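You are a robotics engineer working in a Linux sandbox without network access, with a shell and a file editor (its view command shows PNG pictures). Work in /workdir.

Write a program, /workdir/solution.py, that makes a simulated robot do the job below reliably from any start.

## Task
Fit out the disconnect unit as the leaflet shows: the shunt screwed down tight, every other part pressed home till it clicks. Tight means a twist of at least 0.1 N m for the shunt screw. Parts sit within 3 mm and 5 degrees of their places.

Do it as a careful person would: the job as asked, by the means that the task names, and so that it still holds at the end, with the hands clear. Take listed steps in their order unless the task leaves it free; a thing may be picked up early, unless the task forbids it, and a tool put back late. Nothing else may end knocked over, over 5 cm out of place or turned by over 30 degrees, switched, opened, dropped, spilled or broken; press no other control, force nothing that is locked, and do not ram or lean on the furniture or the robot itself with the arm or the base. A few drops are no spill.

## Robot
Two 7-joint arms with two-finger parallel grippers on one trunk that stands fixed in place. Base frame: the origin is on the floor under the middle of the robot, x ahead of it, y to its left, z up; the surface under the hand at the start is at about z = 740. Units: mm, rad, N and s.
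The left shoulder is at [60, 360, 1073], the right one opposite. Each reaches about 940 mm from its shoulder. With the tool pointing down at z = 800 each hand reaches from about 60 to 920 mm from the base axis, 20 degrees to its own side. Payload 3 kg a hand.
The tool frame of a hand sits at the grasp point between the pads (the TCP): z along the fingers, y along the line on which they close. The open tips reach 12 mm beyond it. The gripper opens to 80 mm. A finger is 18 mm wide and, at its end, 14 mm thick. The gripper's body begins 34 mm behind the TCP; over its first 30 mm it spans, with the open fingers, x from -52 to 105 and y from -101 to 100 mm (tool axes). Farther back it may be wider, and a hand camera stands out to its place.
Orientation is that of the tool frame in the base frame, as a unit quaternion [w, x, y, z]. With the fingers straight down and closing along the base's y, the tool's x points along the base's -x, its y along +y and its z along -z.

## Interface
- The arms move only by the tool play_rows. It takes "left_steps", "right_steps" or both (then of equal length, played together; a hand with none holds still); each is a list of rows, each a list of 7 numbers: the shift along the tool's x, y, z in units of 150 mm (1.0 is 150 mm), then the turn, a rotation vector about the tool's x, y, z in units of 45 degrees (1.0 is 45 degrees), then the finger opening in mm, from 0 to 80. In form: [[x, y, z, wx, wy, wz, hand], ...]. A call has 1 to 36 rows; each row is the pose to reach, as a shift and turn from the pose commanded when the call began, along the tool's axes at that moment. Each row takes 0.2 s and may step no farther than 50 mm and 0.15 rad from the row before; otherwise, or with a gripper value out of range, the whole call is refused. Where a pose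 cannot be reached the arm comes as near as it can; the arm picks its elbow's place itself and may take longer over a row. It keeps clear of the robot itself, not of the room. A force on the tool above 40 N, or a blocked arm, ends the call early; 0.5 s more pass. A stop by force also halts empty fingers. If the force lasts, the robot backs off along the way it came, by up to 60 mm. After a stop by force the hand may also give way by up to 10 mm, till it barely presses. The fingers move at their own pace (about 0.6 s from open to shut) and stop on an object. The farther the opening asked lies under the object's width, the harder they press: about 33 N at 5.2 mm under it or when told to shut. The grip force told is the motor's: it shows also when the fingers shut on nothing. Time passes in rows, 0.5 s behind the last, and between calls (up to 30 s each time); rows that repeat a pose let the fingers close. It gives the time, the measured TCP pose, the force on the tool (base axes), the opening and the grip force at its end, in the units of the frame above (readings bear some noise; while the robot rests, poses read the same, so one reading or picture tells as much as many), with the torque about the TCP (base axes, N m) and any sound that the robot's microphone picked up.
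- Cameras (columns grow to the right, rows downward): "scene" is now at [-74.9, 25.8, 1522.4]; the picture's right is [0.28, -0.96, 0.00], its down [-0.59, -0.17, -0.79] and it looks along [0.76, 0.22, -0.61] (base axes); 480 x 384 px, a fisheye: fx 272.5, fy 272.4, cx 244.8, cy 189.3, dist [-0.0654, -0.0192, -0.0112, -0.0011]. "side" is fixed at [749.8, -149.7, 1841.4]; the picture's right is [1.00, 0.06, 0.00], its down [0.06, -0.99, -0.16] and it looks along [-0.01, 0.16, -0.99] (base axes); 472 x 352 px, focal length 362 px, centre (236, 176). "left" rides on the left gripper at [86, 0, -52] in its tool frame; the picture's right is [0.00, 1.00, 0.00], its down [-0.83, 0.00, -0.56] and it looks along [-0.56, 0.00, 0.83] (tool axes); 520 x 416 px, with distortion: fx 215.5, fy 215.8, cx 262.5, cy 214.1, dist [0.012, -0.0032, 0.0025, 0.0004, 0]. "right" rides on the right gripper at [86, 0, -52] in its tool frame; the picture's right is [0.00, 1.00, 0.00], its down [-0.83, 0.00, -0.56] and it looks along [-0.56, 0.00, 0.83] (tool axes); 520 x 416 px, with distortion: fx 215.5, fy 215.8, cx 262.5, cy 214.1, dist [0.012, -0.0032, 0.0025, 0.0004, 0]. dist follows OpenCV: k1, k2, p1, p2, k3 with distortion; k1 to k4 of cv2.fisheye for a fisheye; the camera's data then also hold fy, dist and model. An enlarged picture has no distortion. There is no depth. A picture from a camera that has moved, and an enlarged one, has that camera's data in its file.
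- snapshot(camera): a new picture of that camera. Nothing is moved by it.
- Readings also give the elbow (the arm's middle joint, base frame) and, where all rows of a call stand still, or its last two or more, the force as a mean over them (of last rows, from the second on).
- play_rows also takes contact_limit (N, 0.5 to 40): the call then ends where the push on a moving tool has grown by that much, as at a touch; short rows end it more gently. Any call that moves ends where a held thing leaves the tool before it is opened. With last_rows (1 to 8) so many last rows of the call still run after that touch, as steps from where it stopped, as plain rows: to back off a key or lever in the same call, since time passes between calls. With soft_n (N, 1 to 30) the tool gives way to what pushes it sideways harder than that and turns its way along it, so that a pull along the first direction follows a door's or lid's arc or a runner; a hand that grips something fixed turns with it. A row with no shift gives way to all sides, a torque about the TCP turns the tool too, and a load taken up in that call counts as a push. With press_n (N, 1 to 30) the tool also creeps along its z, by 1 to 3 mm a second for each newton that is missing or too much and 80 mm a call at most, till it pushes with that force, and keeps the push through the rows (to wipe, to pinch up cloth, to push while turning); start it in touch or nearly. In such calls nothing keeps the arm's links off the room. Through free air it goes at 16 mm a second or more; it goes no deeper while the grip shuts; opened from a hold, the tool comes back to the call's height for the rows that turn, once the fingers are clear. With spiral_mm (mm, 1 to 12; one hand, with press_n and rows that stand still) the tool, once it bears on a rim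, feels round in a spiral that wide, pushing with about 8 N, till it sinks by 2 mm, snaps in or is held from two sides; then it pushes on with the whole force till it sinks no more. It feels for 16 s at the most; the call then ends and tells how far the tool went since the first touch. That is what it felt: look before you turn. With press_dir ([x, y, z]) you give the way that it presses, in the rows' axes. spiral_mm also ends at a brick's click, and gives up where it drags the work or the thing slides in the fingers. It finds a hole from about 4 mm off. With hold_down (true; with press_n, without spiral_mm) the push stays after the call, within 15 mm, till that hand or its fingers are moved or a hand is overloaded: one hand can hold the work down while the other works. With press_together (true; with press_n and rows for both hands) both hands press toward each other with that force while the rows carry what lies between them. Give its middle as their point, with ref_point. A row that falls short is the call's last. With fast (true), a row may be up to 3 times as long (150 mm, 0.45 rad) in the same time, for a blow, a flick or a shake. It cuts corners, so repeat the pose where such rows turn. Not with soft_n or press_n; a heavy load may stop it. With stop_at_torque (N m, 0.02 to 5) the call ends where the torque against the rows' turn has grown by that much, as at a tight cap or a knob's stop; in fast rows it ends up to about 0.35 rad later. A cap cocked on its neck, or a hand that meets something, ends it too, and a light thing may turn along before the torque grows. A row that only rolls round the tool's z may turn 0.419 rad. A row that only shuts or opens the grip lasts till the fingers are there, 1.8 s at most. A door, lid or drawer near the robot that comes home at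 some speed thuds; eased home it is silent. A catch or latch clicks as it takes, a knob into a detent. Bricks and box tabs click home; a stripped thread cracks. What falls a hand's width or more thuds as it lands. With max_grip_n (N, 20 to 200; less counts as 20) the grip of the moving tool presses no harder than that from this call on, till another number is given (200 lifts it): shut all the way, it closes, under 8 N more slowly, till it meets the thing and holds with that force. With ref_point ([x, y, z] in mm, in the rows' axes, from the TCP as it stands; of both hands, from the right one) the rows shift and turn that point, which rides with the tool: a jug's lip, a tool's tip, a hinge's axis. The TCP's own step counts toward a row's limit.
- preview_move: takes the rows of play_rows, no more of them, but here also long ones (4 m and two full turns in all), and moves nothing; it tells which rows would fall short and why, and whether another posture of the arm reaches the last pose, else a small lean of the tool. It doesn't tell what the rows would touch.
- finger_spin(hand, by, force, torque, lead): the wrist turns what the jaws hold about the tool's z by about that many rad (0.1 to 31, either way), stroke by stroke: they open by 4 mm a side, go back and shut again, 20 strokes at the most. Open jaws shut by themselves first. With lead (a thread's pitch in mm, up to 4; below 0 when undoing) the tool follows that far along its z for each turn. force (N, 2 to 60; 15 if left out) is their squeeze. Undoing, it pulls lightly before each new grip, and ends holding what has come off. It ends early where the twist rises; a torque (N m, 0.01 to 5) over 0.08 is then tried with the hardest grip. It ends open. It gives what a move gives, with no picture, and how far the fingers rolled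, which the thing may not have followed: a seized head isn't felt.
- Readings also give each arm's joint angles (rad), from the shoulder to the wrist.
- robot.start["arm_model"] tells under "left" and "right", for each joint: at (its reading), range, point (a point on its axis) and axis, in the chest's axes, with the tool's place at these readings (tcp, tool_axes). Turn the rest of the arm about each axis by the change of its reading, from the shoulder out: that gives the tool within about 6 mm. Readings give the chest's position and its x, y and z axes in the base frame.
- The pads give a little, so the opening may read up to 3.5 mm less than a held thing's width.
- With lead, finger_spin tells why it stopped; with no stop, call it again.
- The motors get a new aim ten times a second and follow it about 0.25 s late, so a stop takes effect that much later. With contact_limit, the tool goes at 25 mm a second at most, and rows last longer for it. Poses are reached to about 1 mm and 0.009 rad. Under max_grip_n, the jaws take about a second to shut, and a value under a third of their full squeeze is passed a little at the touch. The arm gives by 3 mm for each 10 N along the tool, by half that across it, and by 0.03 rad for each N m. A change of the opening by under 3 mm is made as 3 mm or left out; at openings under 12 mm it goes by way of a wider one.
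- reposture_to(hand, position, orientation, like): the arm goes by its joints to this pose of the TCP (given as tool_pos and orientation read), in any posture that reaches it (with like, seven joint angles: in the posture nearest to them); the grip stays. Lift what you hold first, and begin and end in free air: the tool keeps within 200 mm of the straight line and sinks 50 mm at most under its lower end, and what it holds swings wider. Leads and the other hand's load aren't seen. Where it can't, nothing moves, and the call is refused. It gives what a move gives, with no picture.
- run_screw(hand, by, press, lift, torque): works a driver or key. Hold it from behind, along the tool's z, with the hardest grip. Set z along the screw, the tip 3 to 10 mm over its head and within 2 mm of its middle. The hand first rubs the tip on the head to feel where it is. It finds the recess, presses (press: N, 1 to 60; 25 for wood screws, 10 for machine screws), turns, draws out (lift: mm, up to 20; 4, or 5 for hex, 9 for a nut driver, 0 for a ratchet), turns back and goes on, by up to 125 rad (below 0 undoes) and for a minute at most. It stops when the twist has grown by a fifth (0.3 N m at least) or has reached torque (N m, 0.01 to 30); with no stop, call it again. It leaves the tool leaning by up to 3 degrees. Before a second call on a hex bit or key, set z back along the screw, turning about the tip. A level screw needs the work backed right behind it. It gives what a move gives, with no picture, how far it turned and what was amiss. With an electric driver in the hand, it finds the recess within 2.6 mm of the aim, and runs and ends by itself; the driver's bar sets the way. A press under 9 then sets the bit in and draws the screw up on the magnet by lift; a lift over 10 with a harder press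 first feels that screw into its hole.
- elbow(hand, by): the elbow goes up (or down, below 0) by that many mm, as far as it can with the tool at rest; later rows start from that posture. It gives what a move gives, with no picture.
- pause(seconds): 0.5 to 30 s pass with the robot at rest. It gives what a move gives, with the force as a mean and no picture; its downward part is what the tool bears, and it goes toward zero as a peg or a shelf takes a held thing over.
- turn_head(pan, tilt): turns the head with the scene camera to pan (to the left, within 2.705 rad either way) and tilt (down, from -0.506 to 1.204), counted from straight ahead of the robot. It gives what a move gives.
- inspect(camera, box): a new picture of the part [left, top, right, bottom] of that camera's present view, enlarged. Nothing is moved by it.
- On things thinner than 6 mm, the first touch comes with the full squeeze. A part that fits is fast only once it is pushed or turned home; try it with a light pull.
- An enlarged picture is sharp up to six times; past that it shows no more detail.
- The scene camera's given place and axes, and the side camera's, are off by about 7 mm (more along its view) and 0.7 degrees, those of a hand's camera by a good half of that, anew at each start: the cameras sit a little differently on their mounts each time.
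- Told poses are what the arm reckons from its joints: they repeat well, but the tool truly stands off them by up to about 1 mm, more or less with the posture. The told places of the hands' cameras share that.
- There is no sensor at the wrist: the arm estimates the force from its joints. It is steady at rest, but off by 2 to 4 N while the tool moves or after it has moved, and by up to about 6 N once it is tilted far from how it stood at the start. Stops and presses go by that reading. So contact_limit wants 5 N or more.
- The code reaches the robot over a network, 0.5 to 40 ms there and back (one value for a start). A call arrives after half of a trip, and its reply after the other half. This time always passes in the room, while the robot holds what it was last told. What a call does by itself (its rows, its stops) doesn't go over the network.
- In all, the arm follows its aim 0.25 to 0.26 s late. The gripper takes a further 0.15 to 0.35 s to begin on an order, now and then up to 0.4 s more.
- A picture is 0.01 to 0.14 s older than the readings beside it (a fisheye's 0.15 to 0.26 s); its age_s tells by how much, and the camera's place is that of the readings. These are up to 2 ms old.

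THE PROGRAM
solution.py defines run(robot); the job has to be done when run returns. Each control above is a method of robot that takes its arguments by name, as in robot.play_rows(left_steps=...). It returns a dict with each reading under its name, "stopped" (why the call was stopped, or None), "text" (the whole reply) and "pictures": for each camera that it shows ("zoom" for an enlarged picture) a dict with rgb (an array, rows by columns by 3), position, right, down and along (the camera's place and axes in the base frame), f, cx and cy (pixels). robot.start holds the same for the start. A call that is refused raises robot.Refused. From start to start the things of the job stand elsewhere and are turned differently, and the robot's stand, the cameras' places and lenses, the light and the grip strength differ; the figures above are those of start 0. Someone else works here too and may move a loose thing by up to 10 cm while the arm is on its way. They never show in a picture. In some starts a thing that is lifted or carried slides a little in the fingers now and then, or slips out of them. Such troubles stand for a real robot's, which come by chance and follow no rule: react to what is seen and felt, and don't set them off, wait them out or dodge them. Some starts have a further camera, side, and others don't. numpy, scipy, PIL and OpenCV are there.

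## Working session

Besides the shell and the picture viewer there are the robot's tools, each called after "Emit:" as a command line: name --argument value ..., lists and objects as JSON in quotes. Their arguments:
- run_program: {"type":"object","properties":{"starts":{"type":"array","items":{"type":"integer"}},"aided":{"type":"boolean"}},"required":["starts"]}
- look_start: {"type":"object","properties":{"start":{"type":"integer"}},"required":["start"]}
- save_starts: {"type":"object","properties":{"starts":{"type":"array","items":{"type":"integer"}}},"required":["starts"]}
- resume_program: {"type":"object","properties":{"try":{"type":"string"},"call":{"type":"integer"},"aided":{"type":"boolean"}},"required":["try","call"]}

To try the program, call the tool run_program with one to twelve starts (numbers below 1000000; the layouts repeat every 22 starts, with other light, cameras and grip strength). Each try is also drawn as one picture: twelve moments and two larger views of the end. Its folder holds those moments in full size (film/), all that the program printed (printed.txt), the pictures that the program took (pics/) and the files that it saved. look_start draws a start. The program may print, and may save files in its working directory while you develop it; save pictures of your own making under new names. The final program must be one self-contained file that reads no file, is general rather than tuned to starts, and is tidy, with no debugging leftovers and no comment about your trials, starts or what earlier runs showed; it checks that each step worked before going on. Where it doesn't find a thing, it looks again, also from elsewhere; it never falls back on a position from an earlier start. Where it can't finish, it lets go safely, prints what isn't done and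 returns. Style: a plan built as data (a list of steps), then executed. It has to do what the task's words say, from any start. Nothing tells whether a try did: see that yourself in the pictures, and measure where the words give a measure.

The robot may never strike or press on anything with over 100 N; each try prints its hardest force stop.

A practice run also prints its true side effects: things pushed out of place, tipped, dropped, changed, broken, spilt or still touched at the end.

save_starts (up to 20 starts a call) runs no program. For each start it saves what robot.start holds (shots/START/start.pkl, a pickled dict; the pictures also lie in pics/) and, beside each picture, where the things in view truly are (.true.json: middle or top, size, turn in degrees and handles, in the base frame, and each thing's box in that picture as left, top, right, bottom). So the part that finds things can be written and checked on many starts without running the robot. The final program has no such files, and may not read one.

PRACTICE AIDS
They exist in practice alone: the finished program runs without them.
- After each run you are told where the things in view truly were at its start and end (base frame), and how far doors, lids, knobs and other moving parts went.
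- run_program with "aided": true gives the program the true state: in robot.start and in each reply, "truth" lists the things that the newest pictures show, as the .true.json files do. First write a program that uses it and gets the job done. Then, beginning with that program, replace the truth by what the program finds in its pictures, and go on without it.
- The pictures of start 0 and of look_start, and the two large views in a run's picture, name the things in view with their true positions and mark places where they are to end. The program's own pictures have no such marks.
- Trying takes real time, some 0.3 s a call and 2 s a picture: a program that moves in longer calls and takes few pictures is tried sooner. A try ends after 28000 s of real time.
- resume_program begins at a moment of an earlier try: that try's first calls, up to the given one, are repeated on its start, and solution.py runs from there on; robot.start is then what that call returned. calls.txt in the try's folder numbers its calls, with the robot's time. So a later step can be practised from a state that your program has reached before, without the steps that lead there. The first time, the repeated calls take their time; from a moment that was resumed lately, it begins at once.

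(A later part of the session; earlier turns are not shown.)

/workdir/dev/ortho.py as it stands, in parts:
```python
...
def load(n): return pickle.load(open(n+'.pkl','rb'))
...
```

```bash
cd /workdir && cat src/5_steps.py src/6_driver.py src/7_plan.py
```

```text
# ---------------------------------------------------------------- picking and placing

IN_JAWS = [2, 0.3, 2, 0.4, 4, 0.4]      # how far a thing may have moved between the pads, in the tool's axes


def lose(bench, arm):
    name, arm.held = arm.held, None
    raise Trouble(f"the {name} is not between the jaws")


def look_in_hand(bench, arm):
    """Sees how the held thing sits between the jaws now."""
    name, guess, pads = arm.held, arm.pose @ arm.hold, arm.pose @ shift(z=PAD_DEPTH)
    if arm.opening < 4:
        lose(bench, arm)
    sight = bench.sight(bench.close_look(arm, name, guess, 14), name)
    pose, share = fit_pose([sight], guess, IN_JAWS, about=pads)
    log("in hand", name, difference(pads, pose @ inv(guess) @ pads), round(share, 2), keep=(sight, pose))  # DEV
    arm.hold = inv(arm.pose) @ pose


def plan_grasp(bench, name, seat):
    """An arm and a grasp that take the thing to the seat, or else to where it can be put aside and taken anew."""
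    pose, kind = bench.locate(name), kind_of(name)
    arms = sorted(bench.arms.values(), key=lambda arm: arm.side != kind.side)
    for goal in (seat, *(bench.poses["unit"] @ rest for rest in kind.rests), None):
        for arm in arms:
            grasp = bench.choose_grasp(arm, name, pose, goal)
            if grasp:
                return arm, grasp
    raise Trouble(f"no hand can get at the {name}")


def pick(bench, name, seat):
    """Takes the thing in a way that suits the seat, and lifts it. Returns the arm."""
    for _ in range(6):
        arm, grasp = plan_grasp(bench, name, seat)
        bench.use(arm.side)
        pose, arm.jaws = bench.poses[name], min(grasp.width + TAKE_GAP, 80.0)
        bench.travel(arm, raised(pose @ inv(grasp.hold), HOVER))
        seen = bench.measure(arm, name, pose)
        if seen is None:
            bench.forget(name)
            continue
        bench.note(name, seen)
        log("seen", name, difference(pose, seen), "tool", six(seen @ inv(grasp.hold)), grasp.width)  # DEV
        if distance(pose, seen) > 6 or norm(difference(pose, seen)[3:]) > 5:
            continue
        tool = seen @ inv(grasp.hold)
        arm.move(raised(tool, 25))
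        if not arm.feel_to(tool, 10):
            arm.move(raised(arm.aim, HOVER))
            continue
        arm.held, arm.hold = name, inv(arm.pose) @ bench.poses.pop(name)
        arm.set_jaws(0)
        arm.move(raised(tool, kind_of(name).sunk + 3), step=6)
        arm.move(raised(arm.aim, 30))
        return arm
    raise Trouble(f"the {name} could not be picked up")


def measure_unit(bench, arm):
    """The unit's pose as this arm reckons it in its present posture."""
    sight = bench.sight(arm.look(), "unit")
    pose, share = fit_pose([sight], bench.poses["unit"], [1.5, 1.5, 0.7, 0.05, 0.05, 0.3], (2, 1.2, 0.7, 0.5))
    log("unit", difference(bench.poses["unit"], pose), round(share, 2), keep=(sight, pose))  # DEV
    return pose


def place_for(bench, arm, place):
    """The pose like this place to which the arm can best bring what it holds, or None."""
    awkwardness, pose = bench.best_turn(arm, arm.held, place, inv(arm.hold), arm.opening + LEAVE_GAP)
    return pose if awkwardness < np.inf else None


def bring(bench, arm, seat):
    """Brings the held thing to just over a seat on the unit. Returns the seat as this arm reckons it."""
    clear = kind_of(arm.held).foot + kind_of(arm.held).skirt
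    bench.travel(arm, raised(seat @ inv(arm.hold), clear + 25))
    look_in_hand(bench, arm)
    seat = measure_unit(bench, arm) @ inv(bench.poses["unit"]) @ seat
    arm.settle(raised(seat @ inv(arm.hold), clear + 4))
    return seat


def lower(arm, seat, force=7.0):
    """Lowers the held thing till it touches. Returns how high over the seat it is then."""
    arm.feel_to(raised(arm.aim, -height_over(arm, seat) - 3), force)
    log("lowered", (arm.pose @ arm.hold - seat)[:3, 3], arm.force)  # DEV
    return height_over(arm, seat)


def height_over(arm, seat):
    return (arm.pose @ arm.hold - seat)[2, 3]


def let_go(bench, arm, pose):
    name, arm.held = arm.held, None
    arm.set_jaws(arm.opening + LEAVE_GAP + 1)
    bench.note(name, pose)
    arm.move(raised(arm.aim, 20), step=10)
    arm.move(raised(arm.aim, HOVER - 20))


def put_aside(bench, arm):
    """Sets the held thing down where it can be taken in another way."""
    name, kind = arm.held, kind_of(arm.held)
    rests = [bench.poses["unit"] @ rest for rest in kind.rests]
    for place in rests or bench.free_places(arm, name):
        place = place_for(bench, arm, place)
        if place is not None:
            if rests:
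                place = bring(bench, arm, place)
            else:
                bench.travel(arm, raised(place @ inv(arm.hold), 15))
            lower(arm, place)
            return let_go(bench, arm, place)
    raise Trouble(f"there is no place to put the {name} down")


def fetch(bench, name, seat):
    """Gets the thing to just over its seat on the unit. Returns the arm and the seat as it reckons it."""
    for _ in range(4):
        arm = bench.holder(name) or pick(bench, name, bench.poses["unit"] @ seat)
        look_in_hand(bench, arm)
        place = place_for(bench, arm, bench.poses["unit"] @ seat)
        if place is not None:
            return arm, bring(bench, arm, place)
        put_aside(bench, arm)
    raise Trouble(f"no way to hold the {name} suits its place")


def lay_in(bench, name, seat):
    """Lowers a thing into a seat where it lies loose."""
    arm, place = fetch(bench, name, seat)
    lower(arm, place)
    for options in ({}, {"spiral_mm": 2.5}):
        if height_over(arm, place) > 1.5:
            arm.press(8, 1, **options)
            log("laid", name, options, (arm.pose @ arm.hold - place)[:3, 3])  # DEV
    if height_over(arm, place) > 1.8:
        raise Trouble(f"the {name} does not sink into its place")
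    let_go(bench, arm, bench.poses["unit"] @ seat)


def press_home(bench, name, seat):
    """Presses a thing into its seat till it clicks."""
    arm, place = fetch(bench, name, seat)
    arm.clicks = 0
    lower(arm, place)
    for force, options in ((12, {}), (24, {}), (30, {}), (30, {"spiral_mm": 2.5})):
        if not arm.clicks:
            arm.press(force, 3, **options)
            log("pressed", name, force, options, (arm.pose @ arm.hold - place)[:3, 3], arm.force, arm.clicks)  # DEV
    if not arm.clicks or height_over(arm, place) > 5:
        raise Trouble(f"the {name} has not clicked home")
    let_go(bench, arm, bench.poses["unit"] @ seat)


# ---------------------------------------------------------------- the driver

MEETING = shift(650, -100, BENCH_TOP + 85)          # where the driver's tip is while it passes from hand to hand
FROM_BEHIND = shift(z=198 + PAD_DEPTH) @ pointing(0, 0)     # the right hand's working grip, in the driver's frame
FROM_ASIDE = shift(z=135) @ pointing(-90, -90) @ shift(z=-PAD_DEPTH)    # the left hand's grip at the meeting


def hand_over(bench, giver, taker, grip):
    """The taker grips the driver, with its tool at grip in the driver's frame; the giver lets go and draws back."""
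    guess = giver.pose @ giver.hold
    taker.move(guess @ grip @ shift(z=-45))
    sight = bench.sight(bench.close_look(taker, "driver", guess), "driver")
    sight.screens.append((giver.pose, hand_boxes(giver.opening)))
    seen, share = fit_pose([sight], guess, [2, 2, 2, 1, 1, 1], (5, 3, 2, 1.2, 0.7), about=giver.pose)
    log("meeting", taker.side, difference(guess, seen), round(share, 2), keep=(sight, seen))  # DEV
    taker.move(seen @ grip, step=12)
    taker.set_jaws(0)
    taker.held, taker.hold = "driver", inv(taker.pose) @ seen
    giver.held = None
    giver.set_jaws(72)
    giver.move(giver.aim @ shift(z=-45), step=15)


def regrip_driver(bench, grip):
    """The right hand gets a new grip on the driver while the left one holds it from the side."""
    right, left = bench.arms["right"], bench.arms["left"]
    quarters = [turn(z=angle) for angle in (0, 90, 180, 270)]
    meeting = MEETING @ min(quarters, key=lambda quarter: abs(right.yaw(quarter @ inv(right.hold)) - 180))
    grip = min(quarters, key=lambda quarter: abs(right.yaw(meeting @ quarter @ grip) - 180)) @ grip
    bench.travel(right, meeting @ inv(right.hold))
    left.jaws = 72.0
    bench.travel(left, shift(y=250) @ MEETING @ FROM_ASIDE)
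    hand_over(bench, right, left, inv(meeting) @ MEETING @ FROM_ASIDE)
    hand_over(bench, left, right, grip)
    left.move(shift(y=250) @ MEETING @ FROM_ASIDE)
    bench.park(left)
    look_in_hand(bench, right)


def take_driver(bench):
    """Takes the driver from its block and gets it in line with the right hand."""
    arm = bench.holder("driver") or pick(bench, "driver", None)
    look_in_hand(bench, arm)
    if arm.hold[2, 2] > -0.999:
        regrip_driver(bench, FROM_BEHIND)


def tighten(bench, name, seat):
    """Runs a screw down till the driver's clutch clicks."""
    take_driver(bench)
    arm = bench.use("right")

    def tip_at(place, height):
        return shift(*carry(place, (0, 0, height))) @ turn(z=180 - heading(inv(arm.hold))) @ inv(arm.hold)

    bench.travel(arm, tip_at(bench.poses["unit"] @ seat, 28))
    look_in_hand(bench, arm)
    place = measure_unit(bench, arm) @ seat
    arm.settle(tip_at(place, 9))
    arm.read(bench.robot.run_screw(hand=arm.side, by=80, press=12, lift=4, torque=1))
    arm.aim, outcome, sunk = arm.pose, arm.reply["stopped"], -height_over(arm, place)
    log("screwed", outcome, (arm.pose @ arm.hold - place)[:3, 3])  # DEV
    arm.move(raised(arm.aim, 30), step=10)
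    if "twist" not in str(outcome) or sunk < 1:
        raise Trouble(f"the {name} is not down tight ({outcome})")
    bench.note(name, raised(bench.poses[name], -5))


def return_driver(bench):
    """Stands the driver in its block again."""
    arm, clear = bench.use("right"), KINDS["driver"].sunk
    place = place_for(bench, arm, raised(bench.locate("block"), KINDS["driver"].rest))
    if place is None:
        grasp = bench.choose_grasp(arm, "driver", raised(bench.poses["block"], KINDS["driver"].rest))
        regrip_driver(bench, inv(grasp.hold))
        place = place_for(bench, arm, raised(bench.poses["block"], KINDS["driver"].rest))
    bench.travel(arm, raised(place @ inv(arm.hold), clear + 20))
    look_in_hand(bench, arm)
    block_seen = bench.measure(arm, "block", bench.poses["block"])
    log("block", difference(bench.poses["block"], block_seen))  # DEV
    place = block_seen @ inv(bench.poses["block"]) @ place
    arm.settle(raised(place @ inv(arm.hold), clear + 3))
    lower(arm, place)
    let_go(bench, arm, place)


# ---------------------------------------------------------------- the job

def survey(bench, side, names):
    """Finds the things on one side of the bench, and calibrates that hand's camera."""
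    arm = bench.use(side)
    bench.find(arm, [name for name in names if name not in bench.poses])
    bench.locate("unit")
    bench.calibrate(bench.use(side))
    if "block" in bench.poses:
        bench.note("driver", raised(bench.poses["block"], KINDS["driver"].rest))


TRIES = 4
Step = namedtuple("Step", "task action arguments")
SCREW_SEATS = shift(31, -37, 59), shift(-21, -37, 59)     # like all seats, in the unit's frame
PLAN = [
    Step("look over the right side", survey,
         ("right", ["unit", "block", "shunt", "cartridge fuse", "service plug", "screw 1", "screw 2"])),
    Step("look over the left side", survey,
         ("left", ["cover", "resistor", "white relay", "orange relay", "blue fuse", "red fuse"])),
    Step("lay the shunt in its nest", lay_in, ("shunt", shift(5, -37, 47.8))),
    Step("stand the first screw in the shunt", lay_in, ("screw 1", SCREW_SEATS[0])),
    Step("stand the second screw in the shunt", lay_in, ("screw 2", SCREW_SEATS[1])),
    Step("tighten the first screw", tighten, ("screw 1", SCREW_SEATS[0])),
    Step("tighten the second screw", tighten, ("screw 2", SCREW_SEATS[1])),
    Step("put the driver back", return_driver, ()),
    Step("press the resistor home", press_home, ("resistor", shift(25, 37, 45.4))),
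    Step("press the cartridge fuse home", press_home, ("cartridge fuse", shift(10, 0, 50))),
    Step("press the white relay home", press_home, ("white relay", shift(-42, 30, 48))),
    Step("press the orange relay home", press_home, ("orange relay", shift(-88, 30, 48))),
    Step("press the blue fuse home", press_home, ("blue fuse", shift(-62, -28, 47))),
    Step("press the red fuse home", press_home, ("red fuse", shift(-92, -28, 47))),
    Step("press the cover home", press_home, ("cover", shift(0, 0, 30))),
    Step("press the service plug home", press_home, ("service plug", shift(84, 0, 79))),
]


def back_off(bench):
    """After trouble: notes what has left the jaws, and raises the hands from what they touch."""
    for arm in bench.arms.values():
        arm.aim = arm.pose
        arm.play([arm.aim] * 3)
        if arm.held and arm.opening < 4:
            arm.held = None
        if bench.gap(arm, arm.pose, bench.columns()) < 20:
            arm.play(arm.between(arm.aim, raised(arm.aim, 35), 6))


def carry_out(bench, step):
    for _ in range(TRIES):
        try:
            log("==", step.task)  # DEV
            step.action(bench, *step.arguments)
            return True
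        except (Trouble, bench.robot.Refused) as trouble:
            print(f"{step.task}: {trouble}")
            on_trouble(bench)  # DEV
            back_off(bench)
    return False


def run(robot):
    robot = spy(robot, False)  # DEV
    bench = Bench(robot)
    for number, step in enumerate(PLAN):
        if not carry_out(bench, step):
            print("Not done:", "; ".join(step.task for step in PLAN[number:]))
            break
        save_state(bench, str(number))  # DEV
    else:
        print("The unit is fitted out.")
    for arm in bench.arms.values():
        bench.park(arm)
```

```bash
cd /workdir && for f in h snap draw off o8 t4 mont; do echo "#### $f"; cat dev/$f.py; done; cat dev/tr.sh; ls runs | tail -20; ls runs/023_start7 | head -40
```

```text
#### h


import pickle, time, os, re
np.set_printoptions(precision=2,suppress=True,linewidth=170)
class Spy:
    def __init__(s,r): s.r=r; s.start=r.start; s.Refused=r.Refused; s.n=0; s.t=0; s.verbose=False; s.last=None
    def __getattr__(s,k):
        f=getattr(s.r,k)
        def g(**kw):
            r=f(**kw); s.n+=1; s.t=r.get('time_s',s.t); s.last=r
            if k not in('inspect','snapshot','preview_move'):
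                side=kw.get('hand') or ('left' if 'left_steps' in kw else 'right')
                o={a:(np.round(b,2).tolist() if a=='press_dir' else b) for a,b in kw.items() if not a.endswith('_steps') and a!='hand'}
                extra=' / '.join(l for l in r['text'].split('\n') if l.strip() and not re.match(r'(left|right)_|time_s|chest|head pan|\w+ joints allow',l))
                line=f"  [{s.n}] {s.t} {k} {side[0]} {o if o else ''} p{r[side+'_tool_pos']} F{r[side+'_wrist_force']} o{r[side+'_opening']} g{r[side+'_grip_force']} {extra}"
                open('trace.txt','a').write(line+'\n')
                if s.verbose and (o or r['stopped'] or 'sound' in r['text']): print(line)
            return r
        return g
SPY=None; KEPT=[0]
def log(*a,keep=None):
    t=' '.join(str(x) for x in a)
    if keep is not None:
        KEPT[0]+=1; n='k%03d'%KEPT[0]; t+=' '+n
        sight,pose=keep; cv2.imwrite(n+'.jpg',drawn(sight,pose,k=1.5))
        p=sight.picture
        pickle.dump(dict(image=np.clip(p.image+.5,0,255).astype(np.uint8),focal=p.focal,centre=p.centre,tool=p.tool,opening=p.opening,mount=p.arm.mount,side=p.arm.side,pose=pose,screens=sight.screens,what=t),open(n+'.pkl','wb'))
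    open('trace.txt','a').write(t+'\n')
    if SPY is None or SPY.verbose: print(t)
def save_state(bench,tag):
    st={k:v for k,v in bench.__dict__.items() if k not in('robot','arms')}
    st['arms']={s:{k:v for k,v in a.__dict__.items() if k not in('robot',)} for s,a in bench.arms.items()}
    st['n']=SPY.n
    pickle.dump(st,open('state_%s.pkl'%tag,'wb')); log('STATE',tag,'call',SPY.n,'t',SPY.t)
def load_state(robot,path):
    st=pickle.load(open(path,'rb')); b=Bench.__new__(Bench); SPY.n=st.pop('n'); arms=st.pop('arms'); b.__dict__.update(st); b.robot=robot; b.arms={}
    for s,d in arms.items():
        a=Arm.__new__(Arm); a.__dict__.update(d); a.robot=robot; b.arms[s]=a
    return b
def spy(robot,verbose=True):
    global SPY
    SPY=Spy(robot); SPY.verbose=verbose; return SPY
#### snap


def snap(arm,name,points=None,margin=10):
    p=arm.look(points,margin); cv2.imwrite(name+'.png',np.clip(p.image,0,255).astype(np.uint8)[:,:,::-1])
    pickle.dump(dict(image=np.clip(p.image+.5,0,255).astype(np.uint8),focal=p.focal,centre=p.centre,tool=p.tool,opening=p.opening,mount=arm.mount,side=arm.side,pose=p.tool@arm.hold if arm.held else None),open(name+'.pkl','wb'))

def truth(r,*keys):
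    out=[]
    for t in r.get('truth',[]) if isinstance(r.get('truth'),list) else r.get('truth',{}).get('things',[]):
        if any(k in t['name'] for k in keys): out.append({k:v for k,v in t.items() if k not in('box','size','handles')})
    return out

NT=[0]
def on_trouble(bench):
    import traceback,sys
    NT[0]+=1; e=sys.exc_info()[1]
    log('TROUBLE',NT[0],e,'at',[f.name for f in traceback.extract_tb(e.__traceback__)][1:],'call',SPY.n)
    save_state(bench,'t%d'%NT[0])
#### draw

np.set_printoptions(precision=2,suppress=True,linewidth=170)
def drawn(sight,pose,img=None,k=2,view=None):
    p=sight.picture
    if img is None: img=cv2.resize(np.clip(p.image,0,255).astype(np.uint8)[:,:,::-1],None,fx=k,fy=k,interpolation=cv2.INTER_CUBIC)
    img=np.ascontiguousarray(img)
    line=outline(sight,inv(p.camera)@pose if view is None else view)
    for q in line.pixels: cv2.circle(img,tuple(int(round(v*8)) for v in (q+.5)*k-.5),8,(255,0,255),-1,cv2.LINE_AA,3)
    return img
def six(p): return np.r_[p[:3,3],Rotation.from_matrix((turn(z=-heading(p))@p)[:3,:3]).as_rotvec(degrees=True)[:2],heading(p)]
#### off
# offline helpers: loads the built source, fake arms, drawing
import sys,glob,pickle,time,json
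sys.path.insert(0,'/workdir/dev')
from mont import mont
src=''.join(open(f).read() for f in sorted(glob.glob('/workdir/src/[0-9]*.py')))
exec(compile(src,'solution','exec'),globals())
exec(open('/workdir/dev/draw.py').read(),globals())
class FakeArm: pass
def oldpic(name,arm):
    p=pickle.load(open('/workdir/runs/006_start1/'+name+'.pkl','rb')); arm.opening=p['open']; arm.pose=shift(*p['tp']); arm.pose[:3,:3]=p['tR']
    return Picture(p,arm)
def startarm(s,side):
    class R: pass
    r=R(); r.start=pickle.load(open(f'/workdir/shots/{s}/start.pkl','rb')); return Arm(r,side)
def gathered(s):
    d=pickle.load(open(glob.glob(f'/workdir/runs/0[01][09]_start{s}/data.pkl')[0],'rb'))
    class R: pass
    r=R(); r.start=d['start']; arms={x:Arm(r,x) for x in ('right','left')}; pics={}
    for a in arms.values(): a.told_mount[:3,3]=86,0,-52
    for n,p in d.items():
        if n!='start':
            a=arms['right' if n.startswith('right') else 'left']; a.opening=p['open']; a.pose=camera_pose(p)@inv(a.told_mount); pics[n]=Picture(p,a); pics[n].raw=p['rgb'][:,:,::-1]
    return arms,pics,d['start']
def kept(path):
    d=pickle.load(open('/workdir/runs/'+path+'.pkl','rb')); p=Picture.__new__(Picture); a=FakeArm(); a.mount=d['mount']
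    p.image=d['image'].astype(np.float32); p.focal=d['focal']; p.centre=d['centre']; p.tool=d['tool']; p.opening=d['opening']; p.arm=a
    return p,d
#### o8
from off import *
def log(*a): pass
TN={'shunt':'copper shunt','screw 1':'shunt screw','screw 2':'shunt screw','cartridge fuse':'cartridge fuse','resistor':'precharge resistor','white relay':'heater relay','orange relay':'precharge relay','blue fuse':'large blade fuse','red fuse':'large blade fuse','cover':'clear cover','service plug':'service plug','driver':'electric cross screwdriver'}
SEATS={'shunt':shift(5,-37,47.8),'screw 1':shift(31,-37,59.8),'screw 2':shift(-21,-37,59.8),'resistor':shift(25,37,45.4),'cartridge fuse':shift(10,0,50),'white relay':shift(-42,30,48),'orange relay':shift(-88,30,48),'blue fuse':shift(-62,-28,47),'red fuse':shift(-92,-28,47),'cover':shift(0,0,30),'service plug':shift(84,0,79)}
def truthbench(s):
    class R: pass
    r=R(); r.start=pickle.load(open(f'/workdir/shots/{s}/start.pkl','rb')); b=Bench(r)
    T={}
    for s2 in (s,s+22):
      for f in glob.glob(f'/workdir/shots/{s2}/pics/000_*.true.json'):
        for t in json.load(open(f))['things']:
            if s2==s or t['name'] not in T: T.setdefault(t['name'],{})[tuple(t['centre'])]=t
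    b.poses['unit']=shift(769.5,-50,740)@turn(z=-90)
    for n,tn in TN.items():
        if tn not in T: print('missing',n); continue
        ts=sorted(T[tn].values(),key=lambda t:t['centre'][1]); t=ts[-1] if n in('red fuse','screw 1') else ts[0]
        b.note(n,shift(*t['centre'][:2],740+kind_of(n).rest)@turn(z=t['yaw']))
    if 'driver' in b.poses: b.note('block',raised(b.poses['driver'],-6))
    return b
if __name__=='__main__':
  for s in range(int(sys.argv[1]),int(sys.argv[2])):
    b=truthbench(s); out=[]; t=time.time()
    for n,seat in SEATS.items():
        a=b.arms[kind_of(n).side]
        if n=='resistor':
            g=b.choose_grasp(a,n,b.poses['unit']@shift(-63,-28,47)); out.append('rest:'+('NONE' if g is None else 'w%d'%g.width))
            b.poses[n]=b.poses['unit']@shift(-63,-28,47); a=b.arms['right']
        g=b.choose_grasp(a,n,b.poses['unit']@seat)
        if g is None: out.append(n[:5]+':NONE'); b.poses[n]=b.poses['unit']@seat; continue
        tool=g.seat@inv(g.hold); yaw=a.yaw(tool); tilt=wrap(difference(turn(z=yaw),tool@turn(y=180))[4])
        out.append(f"{n[:5]}:{yaw:.0f}/{tilt:.0f}/w{g.width}/h{carry(inv(g.hold),[0,0,2])[2]:.0f}")
        b.poses[n]=g.seat; b.fitted.add(n)
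    print(s,' '.join(out),'%.0fs'%(time.time()-t))
#### t4
def run(robot):
    robot=spy(robot,False); b=load_state(robot,'/workdir/runs/021_start2/state_7.pkl')
    arm,place=fetch(b,'resistor',shift(25,37,45.4)); save_state(b,'over')
    def state(t): print(t,(arm.pose@arm.hold-place)[:3,3],arm.force,arm.clicks,[(t['centre'],t['yaw'],t['tilt']) for t in truth(robot.snapshot(camera='right'),'resistor')])
    arm.clicks=0; state('over'); lower(arm,place); state('touch')
    for f in (8,15,22,30,30):
        arm.press(f,3); state(f)
    if not arm.clicks:
        arm.press(25,1,spiral_mm=2); state('spiral'); print(arm.reply['text'].split('head pan')[1])
#### mont
import sys,cv2,numpy as np
def mont(files,out,cols=3,scale=1):
    ims=[cv2.imread(f) if isinstance(f,str) else f for f in files]
    ims=[cv2.resize(i,None,fx=scale,fy=scale,interpolation=cv2.INTER_CUBIC if scale>1 else cv2.INTER_AREA) for i in ims if i is not None]
    h=max(i.shape[0] for i in ims); w=max(i.shape[1] for i in ims)
    rows=(len(ims)+cols-1)//cols
    M=np.zeros((rows*h,cols*w,3),np.uint8)
    for k,i in enumerate(ims):
        M[k//cols*h:k//cols*h+i.shape[0],k%cols*w:k%cols*w+i.shape[1]]=i
    cv2.imwrite(out,M)
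if __name__=='__main__':
    mont(sys.argv[4:],sys.argv[1],int(sys.argv[2]),float(sys.argv[3]))
#!/bin/bash
# tr.sh RUN PATTERN [N]: non-call lines of the trace from the first match on
f=/workdir/runs/$1/trace.txt
awk -v p="$2" '$0~p{on=1} on' $f | grep -v -E "^  \[|^unit|^STATE" | sed -E 's/ +/ /g; s/\[ /[/g' | cut -c1-${4:-140} | head -${3:-20}
010_start6
010_start7
011_start2
012_start2
013_start2
014_start2
015_start2
016_start2
017_start2
018_start2
019_start2
020_start2
021_start2
022_start2
023_start3
023_start4
023_start5
023_start6
023_start7
023_start8
calls.txt
film
film.png
k001.jpg
k001.pkl
k002.jpg
k002.pkl
k003.jpg
k003.pkl
k004.jpg
k004.pkl
k005.jpg
k005.pkl
k006.jpg
k006.pkl
k007.jpg
k007.pkl
k008.jpg
k008.pkl
k009.jpg
k009.pkl
k010.jpg
k010.pkl
k011.jpg
k011.pkl
k012.jpg
k012.pkl
k013.jpg
k013.pkl
k014.jpg
k014.pkl
k015.jpg
k015.pkl
k016.jpg
k016.pkl
k017.jpg
k017.pkl
k018.jpg
k018.pkl
k019.jpg
```

```bash
cd /workdir && awk '/press the cartridge/{on=1} on' runs/023_start7/trace.txt | sed -E 's/ +/ /g; s/\[ /[/g' | cut -c1-220 | head -60
```

```text
== press the cartridge fuse home
 [243] 398.6 play_rows r p[632.4, -186.4, 823.4] F[1.1, -0.7, 0.1] o23.1 g0.0 stops so far: 1, the hardest at 40 N
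seen cartridge fuse [-7.93 -2.87 0.02 0. 0. -0.02] tool [638.91 -193.58 778.02 0. -180. 116.31] 14
 [245] 407.5 play_rows r p[638.2, -192.1, 823.9] F[0.7, 0.2, -1.2] o23.1 g0.0 stops so far: 1, the hardest at 40 N
 [246] 408.2 play_rows r p[639.5, -194.0, 822.9] F[-0.8, 1.6, -0.3] o23.1 g0.1 stops so far: 1, the hardest at 40 N
seen cartridge fuse [0.12 0.01 0.11 0. 0. 0.04] tool [638.84 -193.48 778.13 0. -180. 116.35] 14
 [248] 409.1 play_rows r p[639.7, -193.9, 802.9] F[0.6, 0.2, 0.0] o23.1 g0.1 stops so far: 1, the hardest at 40 N
 [249] 411.4 play_rows r {'contact_limit': 10} p[639.6, -193.4, 782.7] F[0.6, -0.2, 0.9] o23.1 g0.0 stops so far: 1, the hardest at 40 N / stopped in row 7 (right hand): the force on the tool changed by as much as was as
 [250] 412.3 play_rows r p[638.8, -194.0, 827.3] F[2.1, -0.2, -1.4] o23.1 g0.1 stops so far: 1, the hardest at 40 N
 [251] 421.0 play_rows r p[637.8, -193.9, 823.3] F[1.8, -0.7, -0.1] o23.1 g0.0 stops so far: 1, the hardest at 40 N
seen cartridge fuse [-0.26 0.13 0.05 0. 0. 0.1 ] tool [638.84 -193.77 778.18 0. -179.99 116.45] 14
 [253] 421.9 play_rows r p[637.6, -193.8, 803.5] F[-0.3, 0.1, 0.2] o23.1 g0.1 stops so far: 1, the hardest at 40 N
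 [254] 423.9 play_rows r {'contact_limit': 10} p[638.0, -194.1, 782.9] F[0.9, 0.4, 1.3] o23.1 g0.1 stops so far: 1, the hardest at 40 N / stopped in row 7 (right hand): the force on the tool changed by as much as was ask
 [255] 424.9 play_rows r p[638.4, -194.2, 827.3] F[1.3, -0.2, 0.4] o23.1 g0.2 stops so far: 1, the hardest at 40 N
 [256] 433.5 play_rows r p[638.7, -194.0, 822.6] F[1.3, 0.8, 0.9] o23.1 g0.1 stops so far: 1, the hardest at 40 N
seen cartridge fuse [0.13 0.04 0.06 0. 0. -0.08] tool [638.74 -193.67 778.24 0. -179.99 116.38] 14
 [258] 434.4 play_rows r p[639.1, -193.8, 803.5] F[-0.1, 0.3, 0.1] o23.1 g0.1 stops so far: 1, the hardest at 40 N
 [259] 436.6 play_rows r {'contact_limit': 10} p[639.3, -193.5, 782.8] F[1.3, -0.1, 0.0] o23.1 g0.1 stops so far: 1, the hardest at 40 N / stopped in row 7 (right hand): the force on the tool changed by as much as was as
 [260] 437.5 play_rows r p[638.8, -193.4, 827.1] F[1.3, -0.1, -0.3] o23.1 g0.1 stops so far: 1, the hardest at 40 N
 [261] 446.3 play_rows r p[638.1, -193.7, 823.0] F[2.3, -0.8, 1.8] o23.1 g0.0 stops so far: 1, the hardest at 40 N
seen cartridge fuse [-0.26 -0.3 0.03 0. 0. 0.06] tool [639.13 -193.77 778.27 0. -179.99 116.44] 14
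 [263] 447.1 play_rows r p[638.7, -193.9, 803.1] F[1.5, -0.3, 1.0] o23.1 g0.1 stops so far: 1, the hardest at 40 N
 [264] 449.4 play_rows r {'contact_limit': 10} p[639.1, -194.3, 782.6] F[1.5, -0.5, 1.2] o23.1 g0.1 stops so far: 1, the hardest at 40 N / stopped in row 7 (right hand): the force on the tool changed by as much as was as
 [265] 450.3 play_rows r p[638.7, -193.7, 827.2] F[1.7, 0.5, -0.4] o23.1 g0.0 stops so far: 1, the hardest at 40 N
 [266] 459.2 play_rows r p[639.1, -193.9, 823.1] F[1.0, 0.2, -0.6] o23.1 g0.1 stops so far: 1, the hardest at 40 N
seen cartridge fuse [0.05 0.32 0.06 0. 0. -0.8 ] tool [638.82 -193.86 778.33 0. -179.98 115.64] 14
 [268] 460.1 play_rows r p[639.1, -193.4, 803.1] F[1.8, 0.0, 0.2] o23.1 g0.0 stops so far: 1, the hardest at 40 N
 [269] 462.4 play_rows r {'contact_limit': 10} p[638.6, -193.1, 782.6] F[1.6, -0.5, 0.8] o23.1 g0.0 stops so far: 1, the hardest at 40 N / stopped in row 7 (right hand): the force on the tool changed by as much as was as
 [270] 463.3 play_rows r p[638.4, -193.8, 827.3] F[0.7, 0.4, -0.4] o23.1 g0.1 stops so far: 1, the hardest at 40 N
TROUBLE 1 the cartridge fuse could not be picked up at ['press_home', 'fetch', 'pick'] call 270
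STATE t1 call 270 t 463.3
 [271] 464.4 play_rows l p[439.8, 420.2, 1089.1] F[-0.7, 1.6, 1.8] o18.4 g0.1 stops so far: 1, the hardest at 40 N
 [272] 465.6 play_rows r p[638.5, -193.7, 827.3] F[0.4, 0.4, -0.2] o23.1 g0.0 stops so far: 1, the hardest at 40 N
== press the cartridge fuse home
 [273] 474.2 play_rows r p[638.3, -193.6, 823.9] F[0.8, 0.2, 0.6] o23.1 g0.2 stops so far: 1, the hardest at 40 N
seen cartridge fuse [0.15 -0.09 0.03 -0. 0. 0.75] tool [638.84 -193.68 778.36 0. -179.98 116.39] 14
 [275] 475.1 play_rows r p[638.9, -193.4, 803.6] F[0.7, -0.5, 0.9] o23.1 g0.0 stops so far: 1, the hardest at 40 N
 [276] 477.4 play_rows r {'contact_limit': 10} p[639.5, -193.3, 782.7] F[1.3, -0.3, 1.5] o23.1 g0.3 stops so far: 1, the hardest at 40 N / stopped in row 7 (right hand): the force on the tool changed by as much as was as
 [277] 478.3 play_rows r p[639.3, -193.7, 826.7] F[1.5, 0.5, -1.8] o23.1 g0.1 stops so far: 1, the hardest at 40 N
 [278] 486.9 play_rows r p[638.1, -193.5, 823.3] F[0.9, -0.2, 1.0] o23.1 g0.1 stops so far: 1, the hardest at 40 N
seen cartridge fuse [0.08 -0.32 0.04 0. 0. -0.02] tool [639.09 -193.47 778.4 0. -179.98 116.36] 14
 [280] 487.7 play_rows r p[638.6, -193.7, 803.0] F[2.1, -1.0, 1.0] o23.1 g0.1 stops so far: 1, the hardest at 40 N
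 [281] 489.9 play_rows r {'contact_limit': 10} p[639.0, -193.1, 782.7] F[0.2, -0.8, 0.8] o23.1 g0.0 stops so far: 1, the hardest at 40 N / stopped in row 7 (right hand): the force on the tool changed by as much as was as
 [282] 490.9 play_rows r p[638.3, -193.8, 827.6] F[1.6, 0.9, -1.1] o23.1 g0.0 stops so far: 1, the hardest at 40 N
 [283] 499.4 play_rows r p[638.7, -194.5, 823.0] F[0.1, 0.3, 0.9] o23.1 g0.1 stops so far: 1, the hardest at 40 N
seen cartridge fuse [-0.48 0.21 -0.01 -0. 0. -0.06] tool [639.11 -194. 778.39 0. -179.97 116.31] 14
 [285] 500.2 play_rows r p[638.9, -194.1, 803.8] F[0.4, 0.4, 1.2] o23.1 g0.1 stops so far: 1, the hardest at 40 N
 [286] 502.4 play_rows r {'contact_limit': 10} p[638.4, -194.8, 782.8] F[0.8, -0.4, 1.1] o23.1 g0.0 stops so far: 1, the hardest at 40 N / stopped in row 7 (right hand): the force on the tool changed by as much as was as
 [287] 503.4 play_rows r p[638.7, -194.9, 827.0] F[1.7, -0.9, 0.8] o23.1 g0.0 stops so far: 1, the hardest at 40 N
 [288] 511.8 play_rows r p[639.4, -193.6, 823.2] F[0.5, -1.6, 0.5] o23.1 g0.2 stops so far: 1, the hardest at 40 N
seen cartridge fuse [0.16 -0.07 0.05 0. 0. 0.08] tool [639.1 -193.82 778.44 0. -179.97 116.39] 14
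 [290] 512.7 play_rows r p[639.1, -193.4, 803.6] F[1.6, -1.0, -0.4] o23.1 g0.1 stops so far: 1, the hardest at 40 N
 [291] 514.9 play_rows r {'contact_limit': 10} p[639.6, -193.7, 782.7] F[1.0, -0.7, 1.0] o23.1 g0.1 stops so far: 1, the hardest at 40 N / stopped in row 7 (right hand): the force on the tool changed by as much as was as
 [292] 515.8 play_rows r p[639.0, -193.9, 827.3] F[1.3, 1.2, -0.4] o23.1 g0.0 stops so far: 1, the hardest at 40 N
 [293] 524.5 play_rows r p[638.7, -194.4, 823.1] F[0.6, -0.7, 1.6] o23.1 g0.1 stops so far: 1, the hardest at 40 N
seen cartridge fuse [-0.02 0.05 0.04 0. 0. -0.05] tool [639.06 -193.87 778.48 0. -179.97 116.35] 14
 [295] 525.3 play_rows r p[638.9, -194.1, 802.8] F[1.1, -0.2, 0.8] o23.1 g0.0 stops so far: 1, the hardest at 40 N
 [296] 527.6 play_rows r {'contact_limit': 10} p[638.9, -193.4, 782.8] F[0.1, -0.2, 1.8] o23.1 g0.2 stops so far: 1, the hardest at 40 N / stopped in row 7 (right hand): the force on the tool changed by as much as was as
 [297] 528.5 play_rows r p[638.4, -194.2, 827.4] F[0.6, -0.2, -0.2] o23.1 g0.1 stops so far: 1, the hardest at 40 N
 [298] 537.1 play_rows r p[638.8, -194.2, 823.5] F[1.2, -1.8, 0.8] o23.1 g0.0 stops so far: 1, the hardest at 40 N
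```

```bash
cd /workdir && awk '/press the cartridge/{on=1} on' runs/023_start8/trace.txt | sed -E 's/ +/ /g; s/\[ /[/g' | cut -c1-220 | head -32; python3 - <<'E'
import json,glob
for s in (6,7,8):
    for f in glob.glob(f'/workdir/shots/{s}/pics/000_*.true.json'):
        for t in json.load(open(f))['things']:
            if 'cartr' in t['name'] or 'holder' in t['name']: print(s,f[-20:],{k:v for k,v in t.items() if k!='box'})
E
```

```text
== press the cartridge fuse home
 [275] 390.8 play_rows r p[660.3, -257.9, 822.7] F[-1.7, 0.7, -0.2] o23.2 g0.0 
seen cartridge fuse [1.63 1.68 -0.01 -0. -0.01 -0.15] tool [658.75 -255.58 777.99 -0. 179.99 68.11] 14
 [277] 391.6 play_rows r p[659.0, -255.5, 802.8] F[0.7, 0.9, -0.1] o23.2 g0.2 
 [278] 393.5 play_rows r {'contact_limit': 10} p[658.8, -255.7, 778.3] F[0.4, 0.0, 1.7] o23.2 g0.1 
 [279] 394.8 play_rows r p[658.8, -255.7, 778.3] F[0.3, 0.0, 1.7] o13.0 g30.9 
 [280] 395.9 play_rows r p[658.7, -255.5, 795.0] F[0.6, 1.2, -1.8] o13.0 g30.8 
 [281] 396.8 play_rows r p[659.6, -255.4, 825.3] F[0.1, 2.0, -1.3] o13.0 g30.8 
in hand cartridge fuse [-0.02 0.01 0.02 -0. -0.9 -0.02] 1.0 k029
 [283] 400.4 play_rows r p[770.0, -60.1, 829.5] F[0.8, 0.3, -0.4] o13.0 g31.5 
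in hand cartridge fuse [-0.01 0.01 0.14 -0. -0.52 -0.02] 0.98 k030
unit [0.07 0.53 0.19 0. -0. -0.24] 0.98 k031
 [286] 401.4 play_rows r p[770.6, -59.8, 810.0] F[-0.6, 1.3, 2.3] o13.0 g31.1 
 [287] 402.1 play_rows r p[770.6, -59.8, 810.0] F[-1.0, 2.4, 2.5] o13.0 g31.0 
 [288] 402.9 play_rows r p[770.0, -60.1, 810.5] F[0.9, 4.5, 2.5] o13.0 g30.8 
 [289] 403.6 play_rows r p[770.1, -60.1, 810.5] F[-0.3, 4.3, 2.5] o13.0 g30.8 
 [290] 404.7 play_rows r {'contact_limit': 7.0} p[770.7, -60.9, 809.7] F[0.0, 3.6, 0.5] o13.0 g31.4 stopped in row 3 (right hand): the force on the tool changed by as much as was asked; the commanded pose now lies on the
lowered [0.21 -0.27 11.66] [0. 3.6 0.5]
 [291] 408.2 play_rows r {'press_n': 12, 'press_dir': [0.06, 0.18, 0.98]} p[770.6, -59.8, 807.8] F[-0.5, 5.1, 11.6] o13.0 g30.6 
pressed cartridge fuse 12 {} [0.19 0.82 9.76] [-0.5 5.1 11.6] 0
 [292] 411.7 play_rows r {'press_n': 24, 'press_dir': [0.06, 0.19, 0.98]} p[770.4, -59.2, 803.3] F[3.0, 6.8, 23.7] o13.0 g30.5 
pressed cartridge fuse 24 {} [0.06 1.47 5.26] [3. 6.8 23.7] 0
 [293] 415.2 play_rows r {'press_n': 30, 'press_dir': [0.07, 0.2, 0.98]} p[770.4, -59.2, 803.2] F[2.0, 6.0, 29.4] o13.0 g31.1 
pressed cartridge fuse 30 {} [0.06 1.49 5.16] [2. 6. 29.4] 0
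 [294] 419.8 play_rows r {'press_n': 30, 'press_dir': [0.07, 0.2, 0.98], 'spiral_mm': 2.5} p[770.3, -59.2, 803.1] F[0.2, 1.9, 2.0] o13.0 g30.7 the right tool went since the first touch: [-0.1, 0.0, -0.1] / stopped in row
pressed cartridge fuse 30 {'spiral_mm': 2.5} [-0.11 1.48 5.06] [0.2 1.9 2. ] 0
TROUBLE 1 the cartridge fuse has not clicked home at ['press_home'] call 294
STATE t1 call 294 t 419.8
 [295] 420.9 play_rows l p[439.6, 420.7, 1089.3] F[1.1, -1.3, 0.6] o18.3 g0.0 
 [296] 422.0 play_rows r p[770.3, -59.2, 803.1] F[0.0, 0.6, 1.4] o13.0 g30.9 
 [297] 423.7 play_rows r p[770.3, -59.0, 837.5] F[0.1, 0.8, -1.2] o13.0 g30.8 
== press the cartridge fuse home
6 s/000_side.true.json {'name': 'cartridge fuse', 'centre': [688.0, -288.0, 771.0], 'size': [51.0, 14.0, 14.0], 'yaw': -95.0, 'tilt': 5, 'foot_top_z': [763.0, 779.0]}
6 s/000_side.true.json {'name': 'fuse holder', 'centre': [682.0, -349.0, 755.0], 'size': [200.0, 56.0, 30.0], 'yaw': -95.0, 'tilt': 0, 'foot_top_z': [740.0, 770.0]}
6 s/000_side.true.json {'name': 'relay holder', 'centre': [654.0, 152.0, 749.0], 'size': [250.0, 56.0, 18.0], 'yaw': -122.0, 'tilt': 0, 'foot_top_z': [740.0, 758.0]}
6 /000_scene.true.json {'name': 'cartridge fuse', 'centre': [688.0, -288.0, 771.0], 'size': [51.0, 14.0, 14.0], 'yaw': -95.0, 'tilt': 5, 'foot_top_z': [763.0, 779.0]}
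6 /000_scene.true.json {'name': 'fuse holder', 'centre': [682.0, -349.0, 755.0], 'size': [200.0, 56.0, 30.0], 'yaw': -95.0, 'tilt': 0, 'foot_top_z': [740.0, 770.0]}
6 /000_scene.true.json {'name': 'relay holder', 'centre': [654.0, 152.0, 749.0], 'size': [250.0, 56.0, 18.0], 'yaw': -122.0, 'tilt': 0, 'foot_top_z': [740.0, 758.0]}
6 /000_right.true.json {'name': 'cartridge fuse', 'centre': [688.0, -288.0, 771.0], 'size': [51.0, 14.0, 14.0], 'yaw': -95.0, 'tilt': 5, 'foot_top_z': [763.0, 779.0]}
6 /000_right.true.json {'name': 'fuse holder', 'centre': [682.0, -349.0, 755.0], 'size': [200.0, 56.0, 30.0], 'yaw': -95.0, 'tilt': 0, 'foot_top_z': [740.0, 770.0]}
6 /000_right.true.json {'name': 'relay holder', 'centre': [654.0, 152.0, 749.0], 'size': [250.0, 56.0, 18.0], 'yaw': -122.0, 'tilt': 0, 'foot_top_z': [740.0, 758.0]}
6 s/000_left.true.json {'name': 'cartridge fuse', 'centre': [688.0, -288.0, 771.0], 'size': [51.0, 14.0, 14.0], 'yaw': -95.0, 'tilt': 5, 'foot_top_z': [763.0, 779.0]}
6 s/000_left.true.json {'name': 'fuse holder', 'centre': [682.0, -349.0, 755.0], 'size': [200.0, 56.0, 30.0], 'yaw': -95.0, 'tilt': 0, 'foot_top_z': [740.0, 770.0]}
6 s/000_left.true.json {'name': 'relay holder', 'centre': [654.0, 152.0, 749.0], 'size': [250.0, 56.0, 18.0], 'yaw': -122.0, 'tilt': 0, 'foot_top_z': [740.0, 758.0]}
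7 s/000_side.true.json {'name': 'cartridge fuse', 'centre': [631.0, -179.0, 771.0], 'size': [51.0, 14.0, 14.0], 'yaw': -64.0, 'tilt': 5, 'foot_top_z': [763.0, 779.0]}
7 s/000_side.true.json {'name': 'relay holder', 'centre': [710.0, 272.0, 749.0], 'size': [250.0, 56.0, 18.0], 'yaw': -86.0, 'tilt': 0, 'foot_top_z': [740.0, 758.0]}
7 s/000_side.true.json {'name': 'fuse holder', 'centre': [658.0, -235.0, 755.0], 'size': [200.0, 56.0, 30.0], 'yaw': -64.0, 'tilt': 0, 'foot_top_z': [740.0, 770.0]}
7 /000_scene.true.json {'name': 'cartridge fuse', 'centre': [631.0, -179.0, 771.0], 'size': [51.0, 14.0, 14.0], 'yaw': -64.0, 'tilt': 5, 'foot_top_z': [763.0, 779.0]}
7 /000_scene.true.json {'name': 'relay holder', 'centre': [710.0, 272.0, 749.0], 'size': [250.0, 56.0, 18.0], 'yaw': -86.0, 'tilt': 0, 'foot_top_z': [740.0, 758.0]}
7 /000_scene.true.json {'name': 'fuse holder', 'centre': [658.0, -235.0, 755.0], 'size': [200.0, 56.0, 30.0], 'yaw': -64.0, 'tilt': 0, 'foot_top_z': [740.0, 770.0]}
7 /000_right.true.json {'name': 'cartridge fuse', 'centre': [631.0, -179.0, 771.0], 'size': [51.0, 14.0, 14.0], 'yaw': -64.0, 'tilt': 5, 'foot_top_z': [763.0, 779.0]}
7 /000_right.true.json {'name': 'relay holder', 'centre': [710.0, 272.0, 749.0], 'size': [250.0, 56.0, 18.0], 'yaw': -86.0, 'tilt': 0, 'foot_top_z': [740.0, 758.0]}
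7 /000_right.true.json {'name': 'fuse holder', 'centre': [658.0, -235.0, 755.0], 'size': [200.0, 56.0, 30.0], 'yaw': -64.0, 'tilt': 0, 'foot_top_z': [740.0, 770.0]}
7 s/000_left.true.json {'name': 'cartridge fuse', 'centre': [631.0, -179.0, 771.0], 'size': [51.0, 14.0, 14.0], 'yaw': -64.0, 'tilt': 5, 'foot_top_z': [763.0, 779.0]}
7 s/000_left.true.json {'name': 'relay holder', 'centre': [710.0, 272.0, 749.0], 'size': [250.0, 56.0, 18.0], 'yaw': -86.0, 'tilt': 0, 'foot_top_z': [740.0, 758.0]}
7 s/000_left.true.json {'name': 'fuse holder', 'centre': [658.0, -235.0, 755.0], 'size': [200.0, 56.0, 30.0], 'yaw': -64.0, 'tilt': 0, 'foot_top_z': [740.0, 770.0]}
8 s/000_side.true.json {'name': 'cartridge fuse', 'centre': [658.0, -257.0, 771.0], 'size': [51.0, 14.0, 14.0], 'yaw': -112.0, 'tilt': 5, 'foot_top_z': [763.0, 779.0]}
8 s/000_side.true.json {'name': 'relay holder', 'centre': [707.0, 262.0, 749.0], 'size': [250.0, 56.0, 18.0], 'yaw': -89.0, 'tilt': 0, 'foot_top_z': [740.0, 758.0]}
8 s/000_side.true.json {'name': 'fuse holder', 'centre': [634.0, -314.0, 755.0], 'size': [200.0, 56.0, 30.0], 'yaw': -112.0, 'tilt': 0, 'foot_top_z': [740.0, 770.0]}
8 /000_scene.true.json {'name': 'cartridge fuse', 'centre': [658.0, -257.0, 771.0], 'size': [51.0, 14.0, 14.0], 'yaw': -112.0, 'tilt': 5, 'foot_top_z': [763.0, 779.0]}
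8 /000_scene.true.json {'name': 'relay holder', 'centre': [707.0, 262.0, 749.0], 'size': [250.0, 56.0, 18.0], 'yaw': -89.0, 'tilt': 0, 'foot_top_z': [740.0, 758.0]}
8 /000_scene.true.json {'name': 'fuse holder', 'centre': [634.0, -314.0, 755.0], 'size': [200.0, 56.0, 30.0], 'yaw': -112.0, 'tilt': 0, 'foot_top_z': [740.0, 770.0]}
8 /000_right.true.json {'name': 'cartridge fuse', 'centre': [658.0, -257.0, 771.0], 'size': [51.0, 14.0, 14.0], 'yaw': -112.0, 'tilt': 5, 'foot_top_z': [763.0, 779.0]}
8 /000_right.true.json {'name': 'relay holder', 'centre': [707.0, 262.0, 749.0], 'size': [250.0, 56.0, 18.0], 'yaw': -89.0, 'tilt': 0, 'foot_top_z': [740.0, 758.0]}
8 /000_right.true.json {'name': 'fuse holder', 'centre': [634.0, -314.0, 755.0], 'size': [200.0, 56.0, 30.0], 'yaw': -112.0, 'tilt': 0, 'foot_top_z': [740.0, 770.0]}
8 s/000_left.true.json {'name': 'cartridge fuse', 'centre': [658.0, -257.0, 771.0], 'size': [51.0, 14.0, 14.0], 'yaw': -112.0, 'tilt': 5, 'foot_top_z': [763.0, 779.0]}
8 s/000_left.true.json {'name': 'relay holder', 'centre': [707.0, 262.0, 749.0], 'size': [250.0, 56.0, 18.0], 'yaw': -89.0, 'tilt': 0, 'foot_top_z': [740.0, 758.0]}
8 s/000_left.true.json {'name': 'fuse holder', 'centre': [634.0, -314.0, 755.0], 'size': [200.0, 56.0, 30.0], 'yaw': -112.0, 'tilt': 0, 'foot_top_z': [740.0, 770.0]}
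```

```bash
cd /workdir && ls runs/023_start7/pics | sed -n '1,400p' | grep -v json | tr '\n' ' ' | cut -c1-1500; grep -n "inspect" runs/023_start7/calls.txt | sed -n '60,72p' | cut -c1-150
```

```text
000_left.png 000_right.png 000_scene.png 000_side.png 005_zoom.png 006_zoom.png 008_zoom.png 009_zoom.png 010_zoom.png 012_zoom.png 013_zoom.png 014_zoom.png 015_zoom.png 016_zoom.png 017_zoom.png 018_zoom.png 019_zoom.png 020_zoom.png 021_zoom.png 022_zoom.png 023_zoom.png 024_zoom.png 027_zoom.png 029_zoom.png 032_zoom.png 036_zoom.png 037_zoom.png 038_zoom.png 039_zoom.png 040_zoom.png 041_zoom.png 042_zoom.png 043_zoom.png 044_zoom.png 046_zoom.png 047_zoom.png 048_zoom.png 049_zoom.png 051_zoom.png 054_zoom.png 056_zoom.png 060_zoom.png 063_zoom.png 064_zoom.png 067_zoom.png 074_zoom.png 076_zoom.png 077_zoom.png 090_zoom.png 092_zoom.png 099_zoom.png 102_zoom.png 103_zoom.png 114_zoom.png 118_zoom.png 119_zoom.png 121_zoom.png 128_zoom.png 131_zoom.png 132_zoom.png 145_zoom.png 147_zoom.png 154_zoom.png 160_zoom.png 167_zoom.png 175_zoom.png 177_zoom.png 178_zoom.png 186_zoom.png 188_zoom.png 189_zoom.png 199_zoom.png 208_zoom.png 215_zoom.png 218_zoom.png 219_zoom.png 233_zoom.png 239_zoom.png 241_zoom.png 242_zoom.png 253_zoom.png 260_zoom.png 262_zoom.png 263_zoom.png 278_zoom.png 282_zoom.png 287_zoom.png 293_zoom.png 298_zoom.png 304_zoom.png 311_zoom.png 317_zoom.png 322_zoom.png 327_zoom.png 333_zoom.png 338_zoom.png 347_zoom.png 352_zoom.png 359_zoom.png 361_zoom.png 362_zoom.png 378_zoom.png 381_zoom.png 382_zoom.png 
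136:136 201.2 s inspect
142:142 208.3 s inspect
149:149 219.7 s inspect
151:151 221.1 s inspect
152:152 221.2 s inspect
159:159 247.0 s inspect
161:161 248.4 s inspect
162:162 248.5 s inspect
171:171 286.2 s inspect
179:179 294.9 s inspect
186:186 306.2 s inspect
188:188 309.9 s inspect
189:189 310.0 s inspect
```

```bash
cd /workdir && python3 dev/mont.py view/a.png 3 1 runs/023_start7/pics/278_zoom.png runs/023_start7/pics/282_zoom.png runs/023_start7/pics/287_zoom.png runs/023_start7/pics/005_zoom.png runs/023_start7/pics/008_zoom.png runs/023_start7/pics/012_zoom.png; python3 dev/mont.py view/b.png 2 1 runs/023_start8/k029.jpg runs/023_start8/k030.jpg
```

```text
(no output)
```

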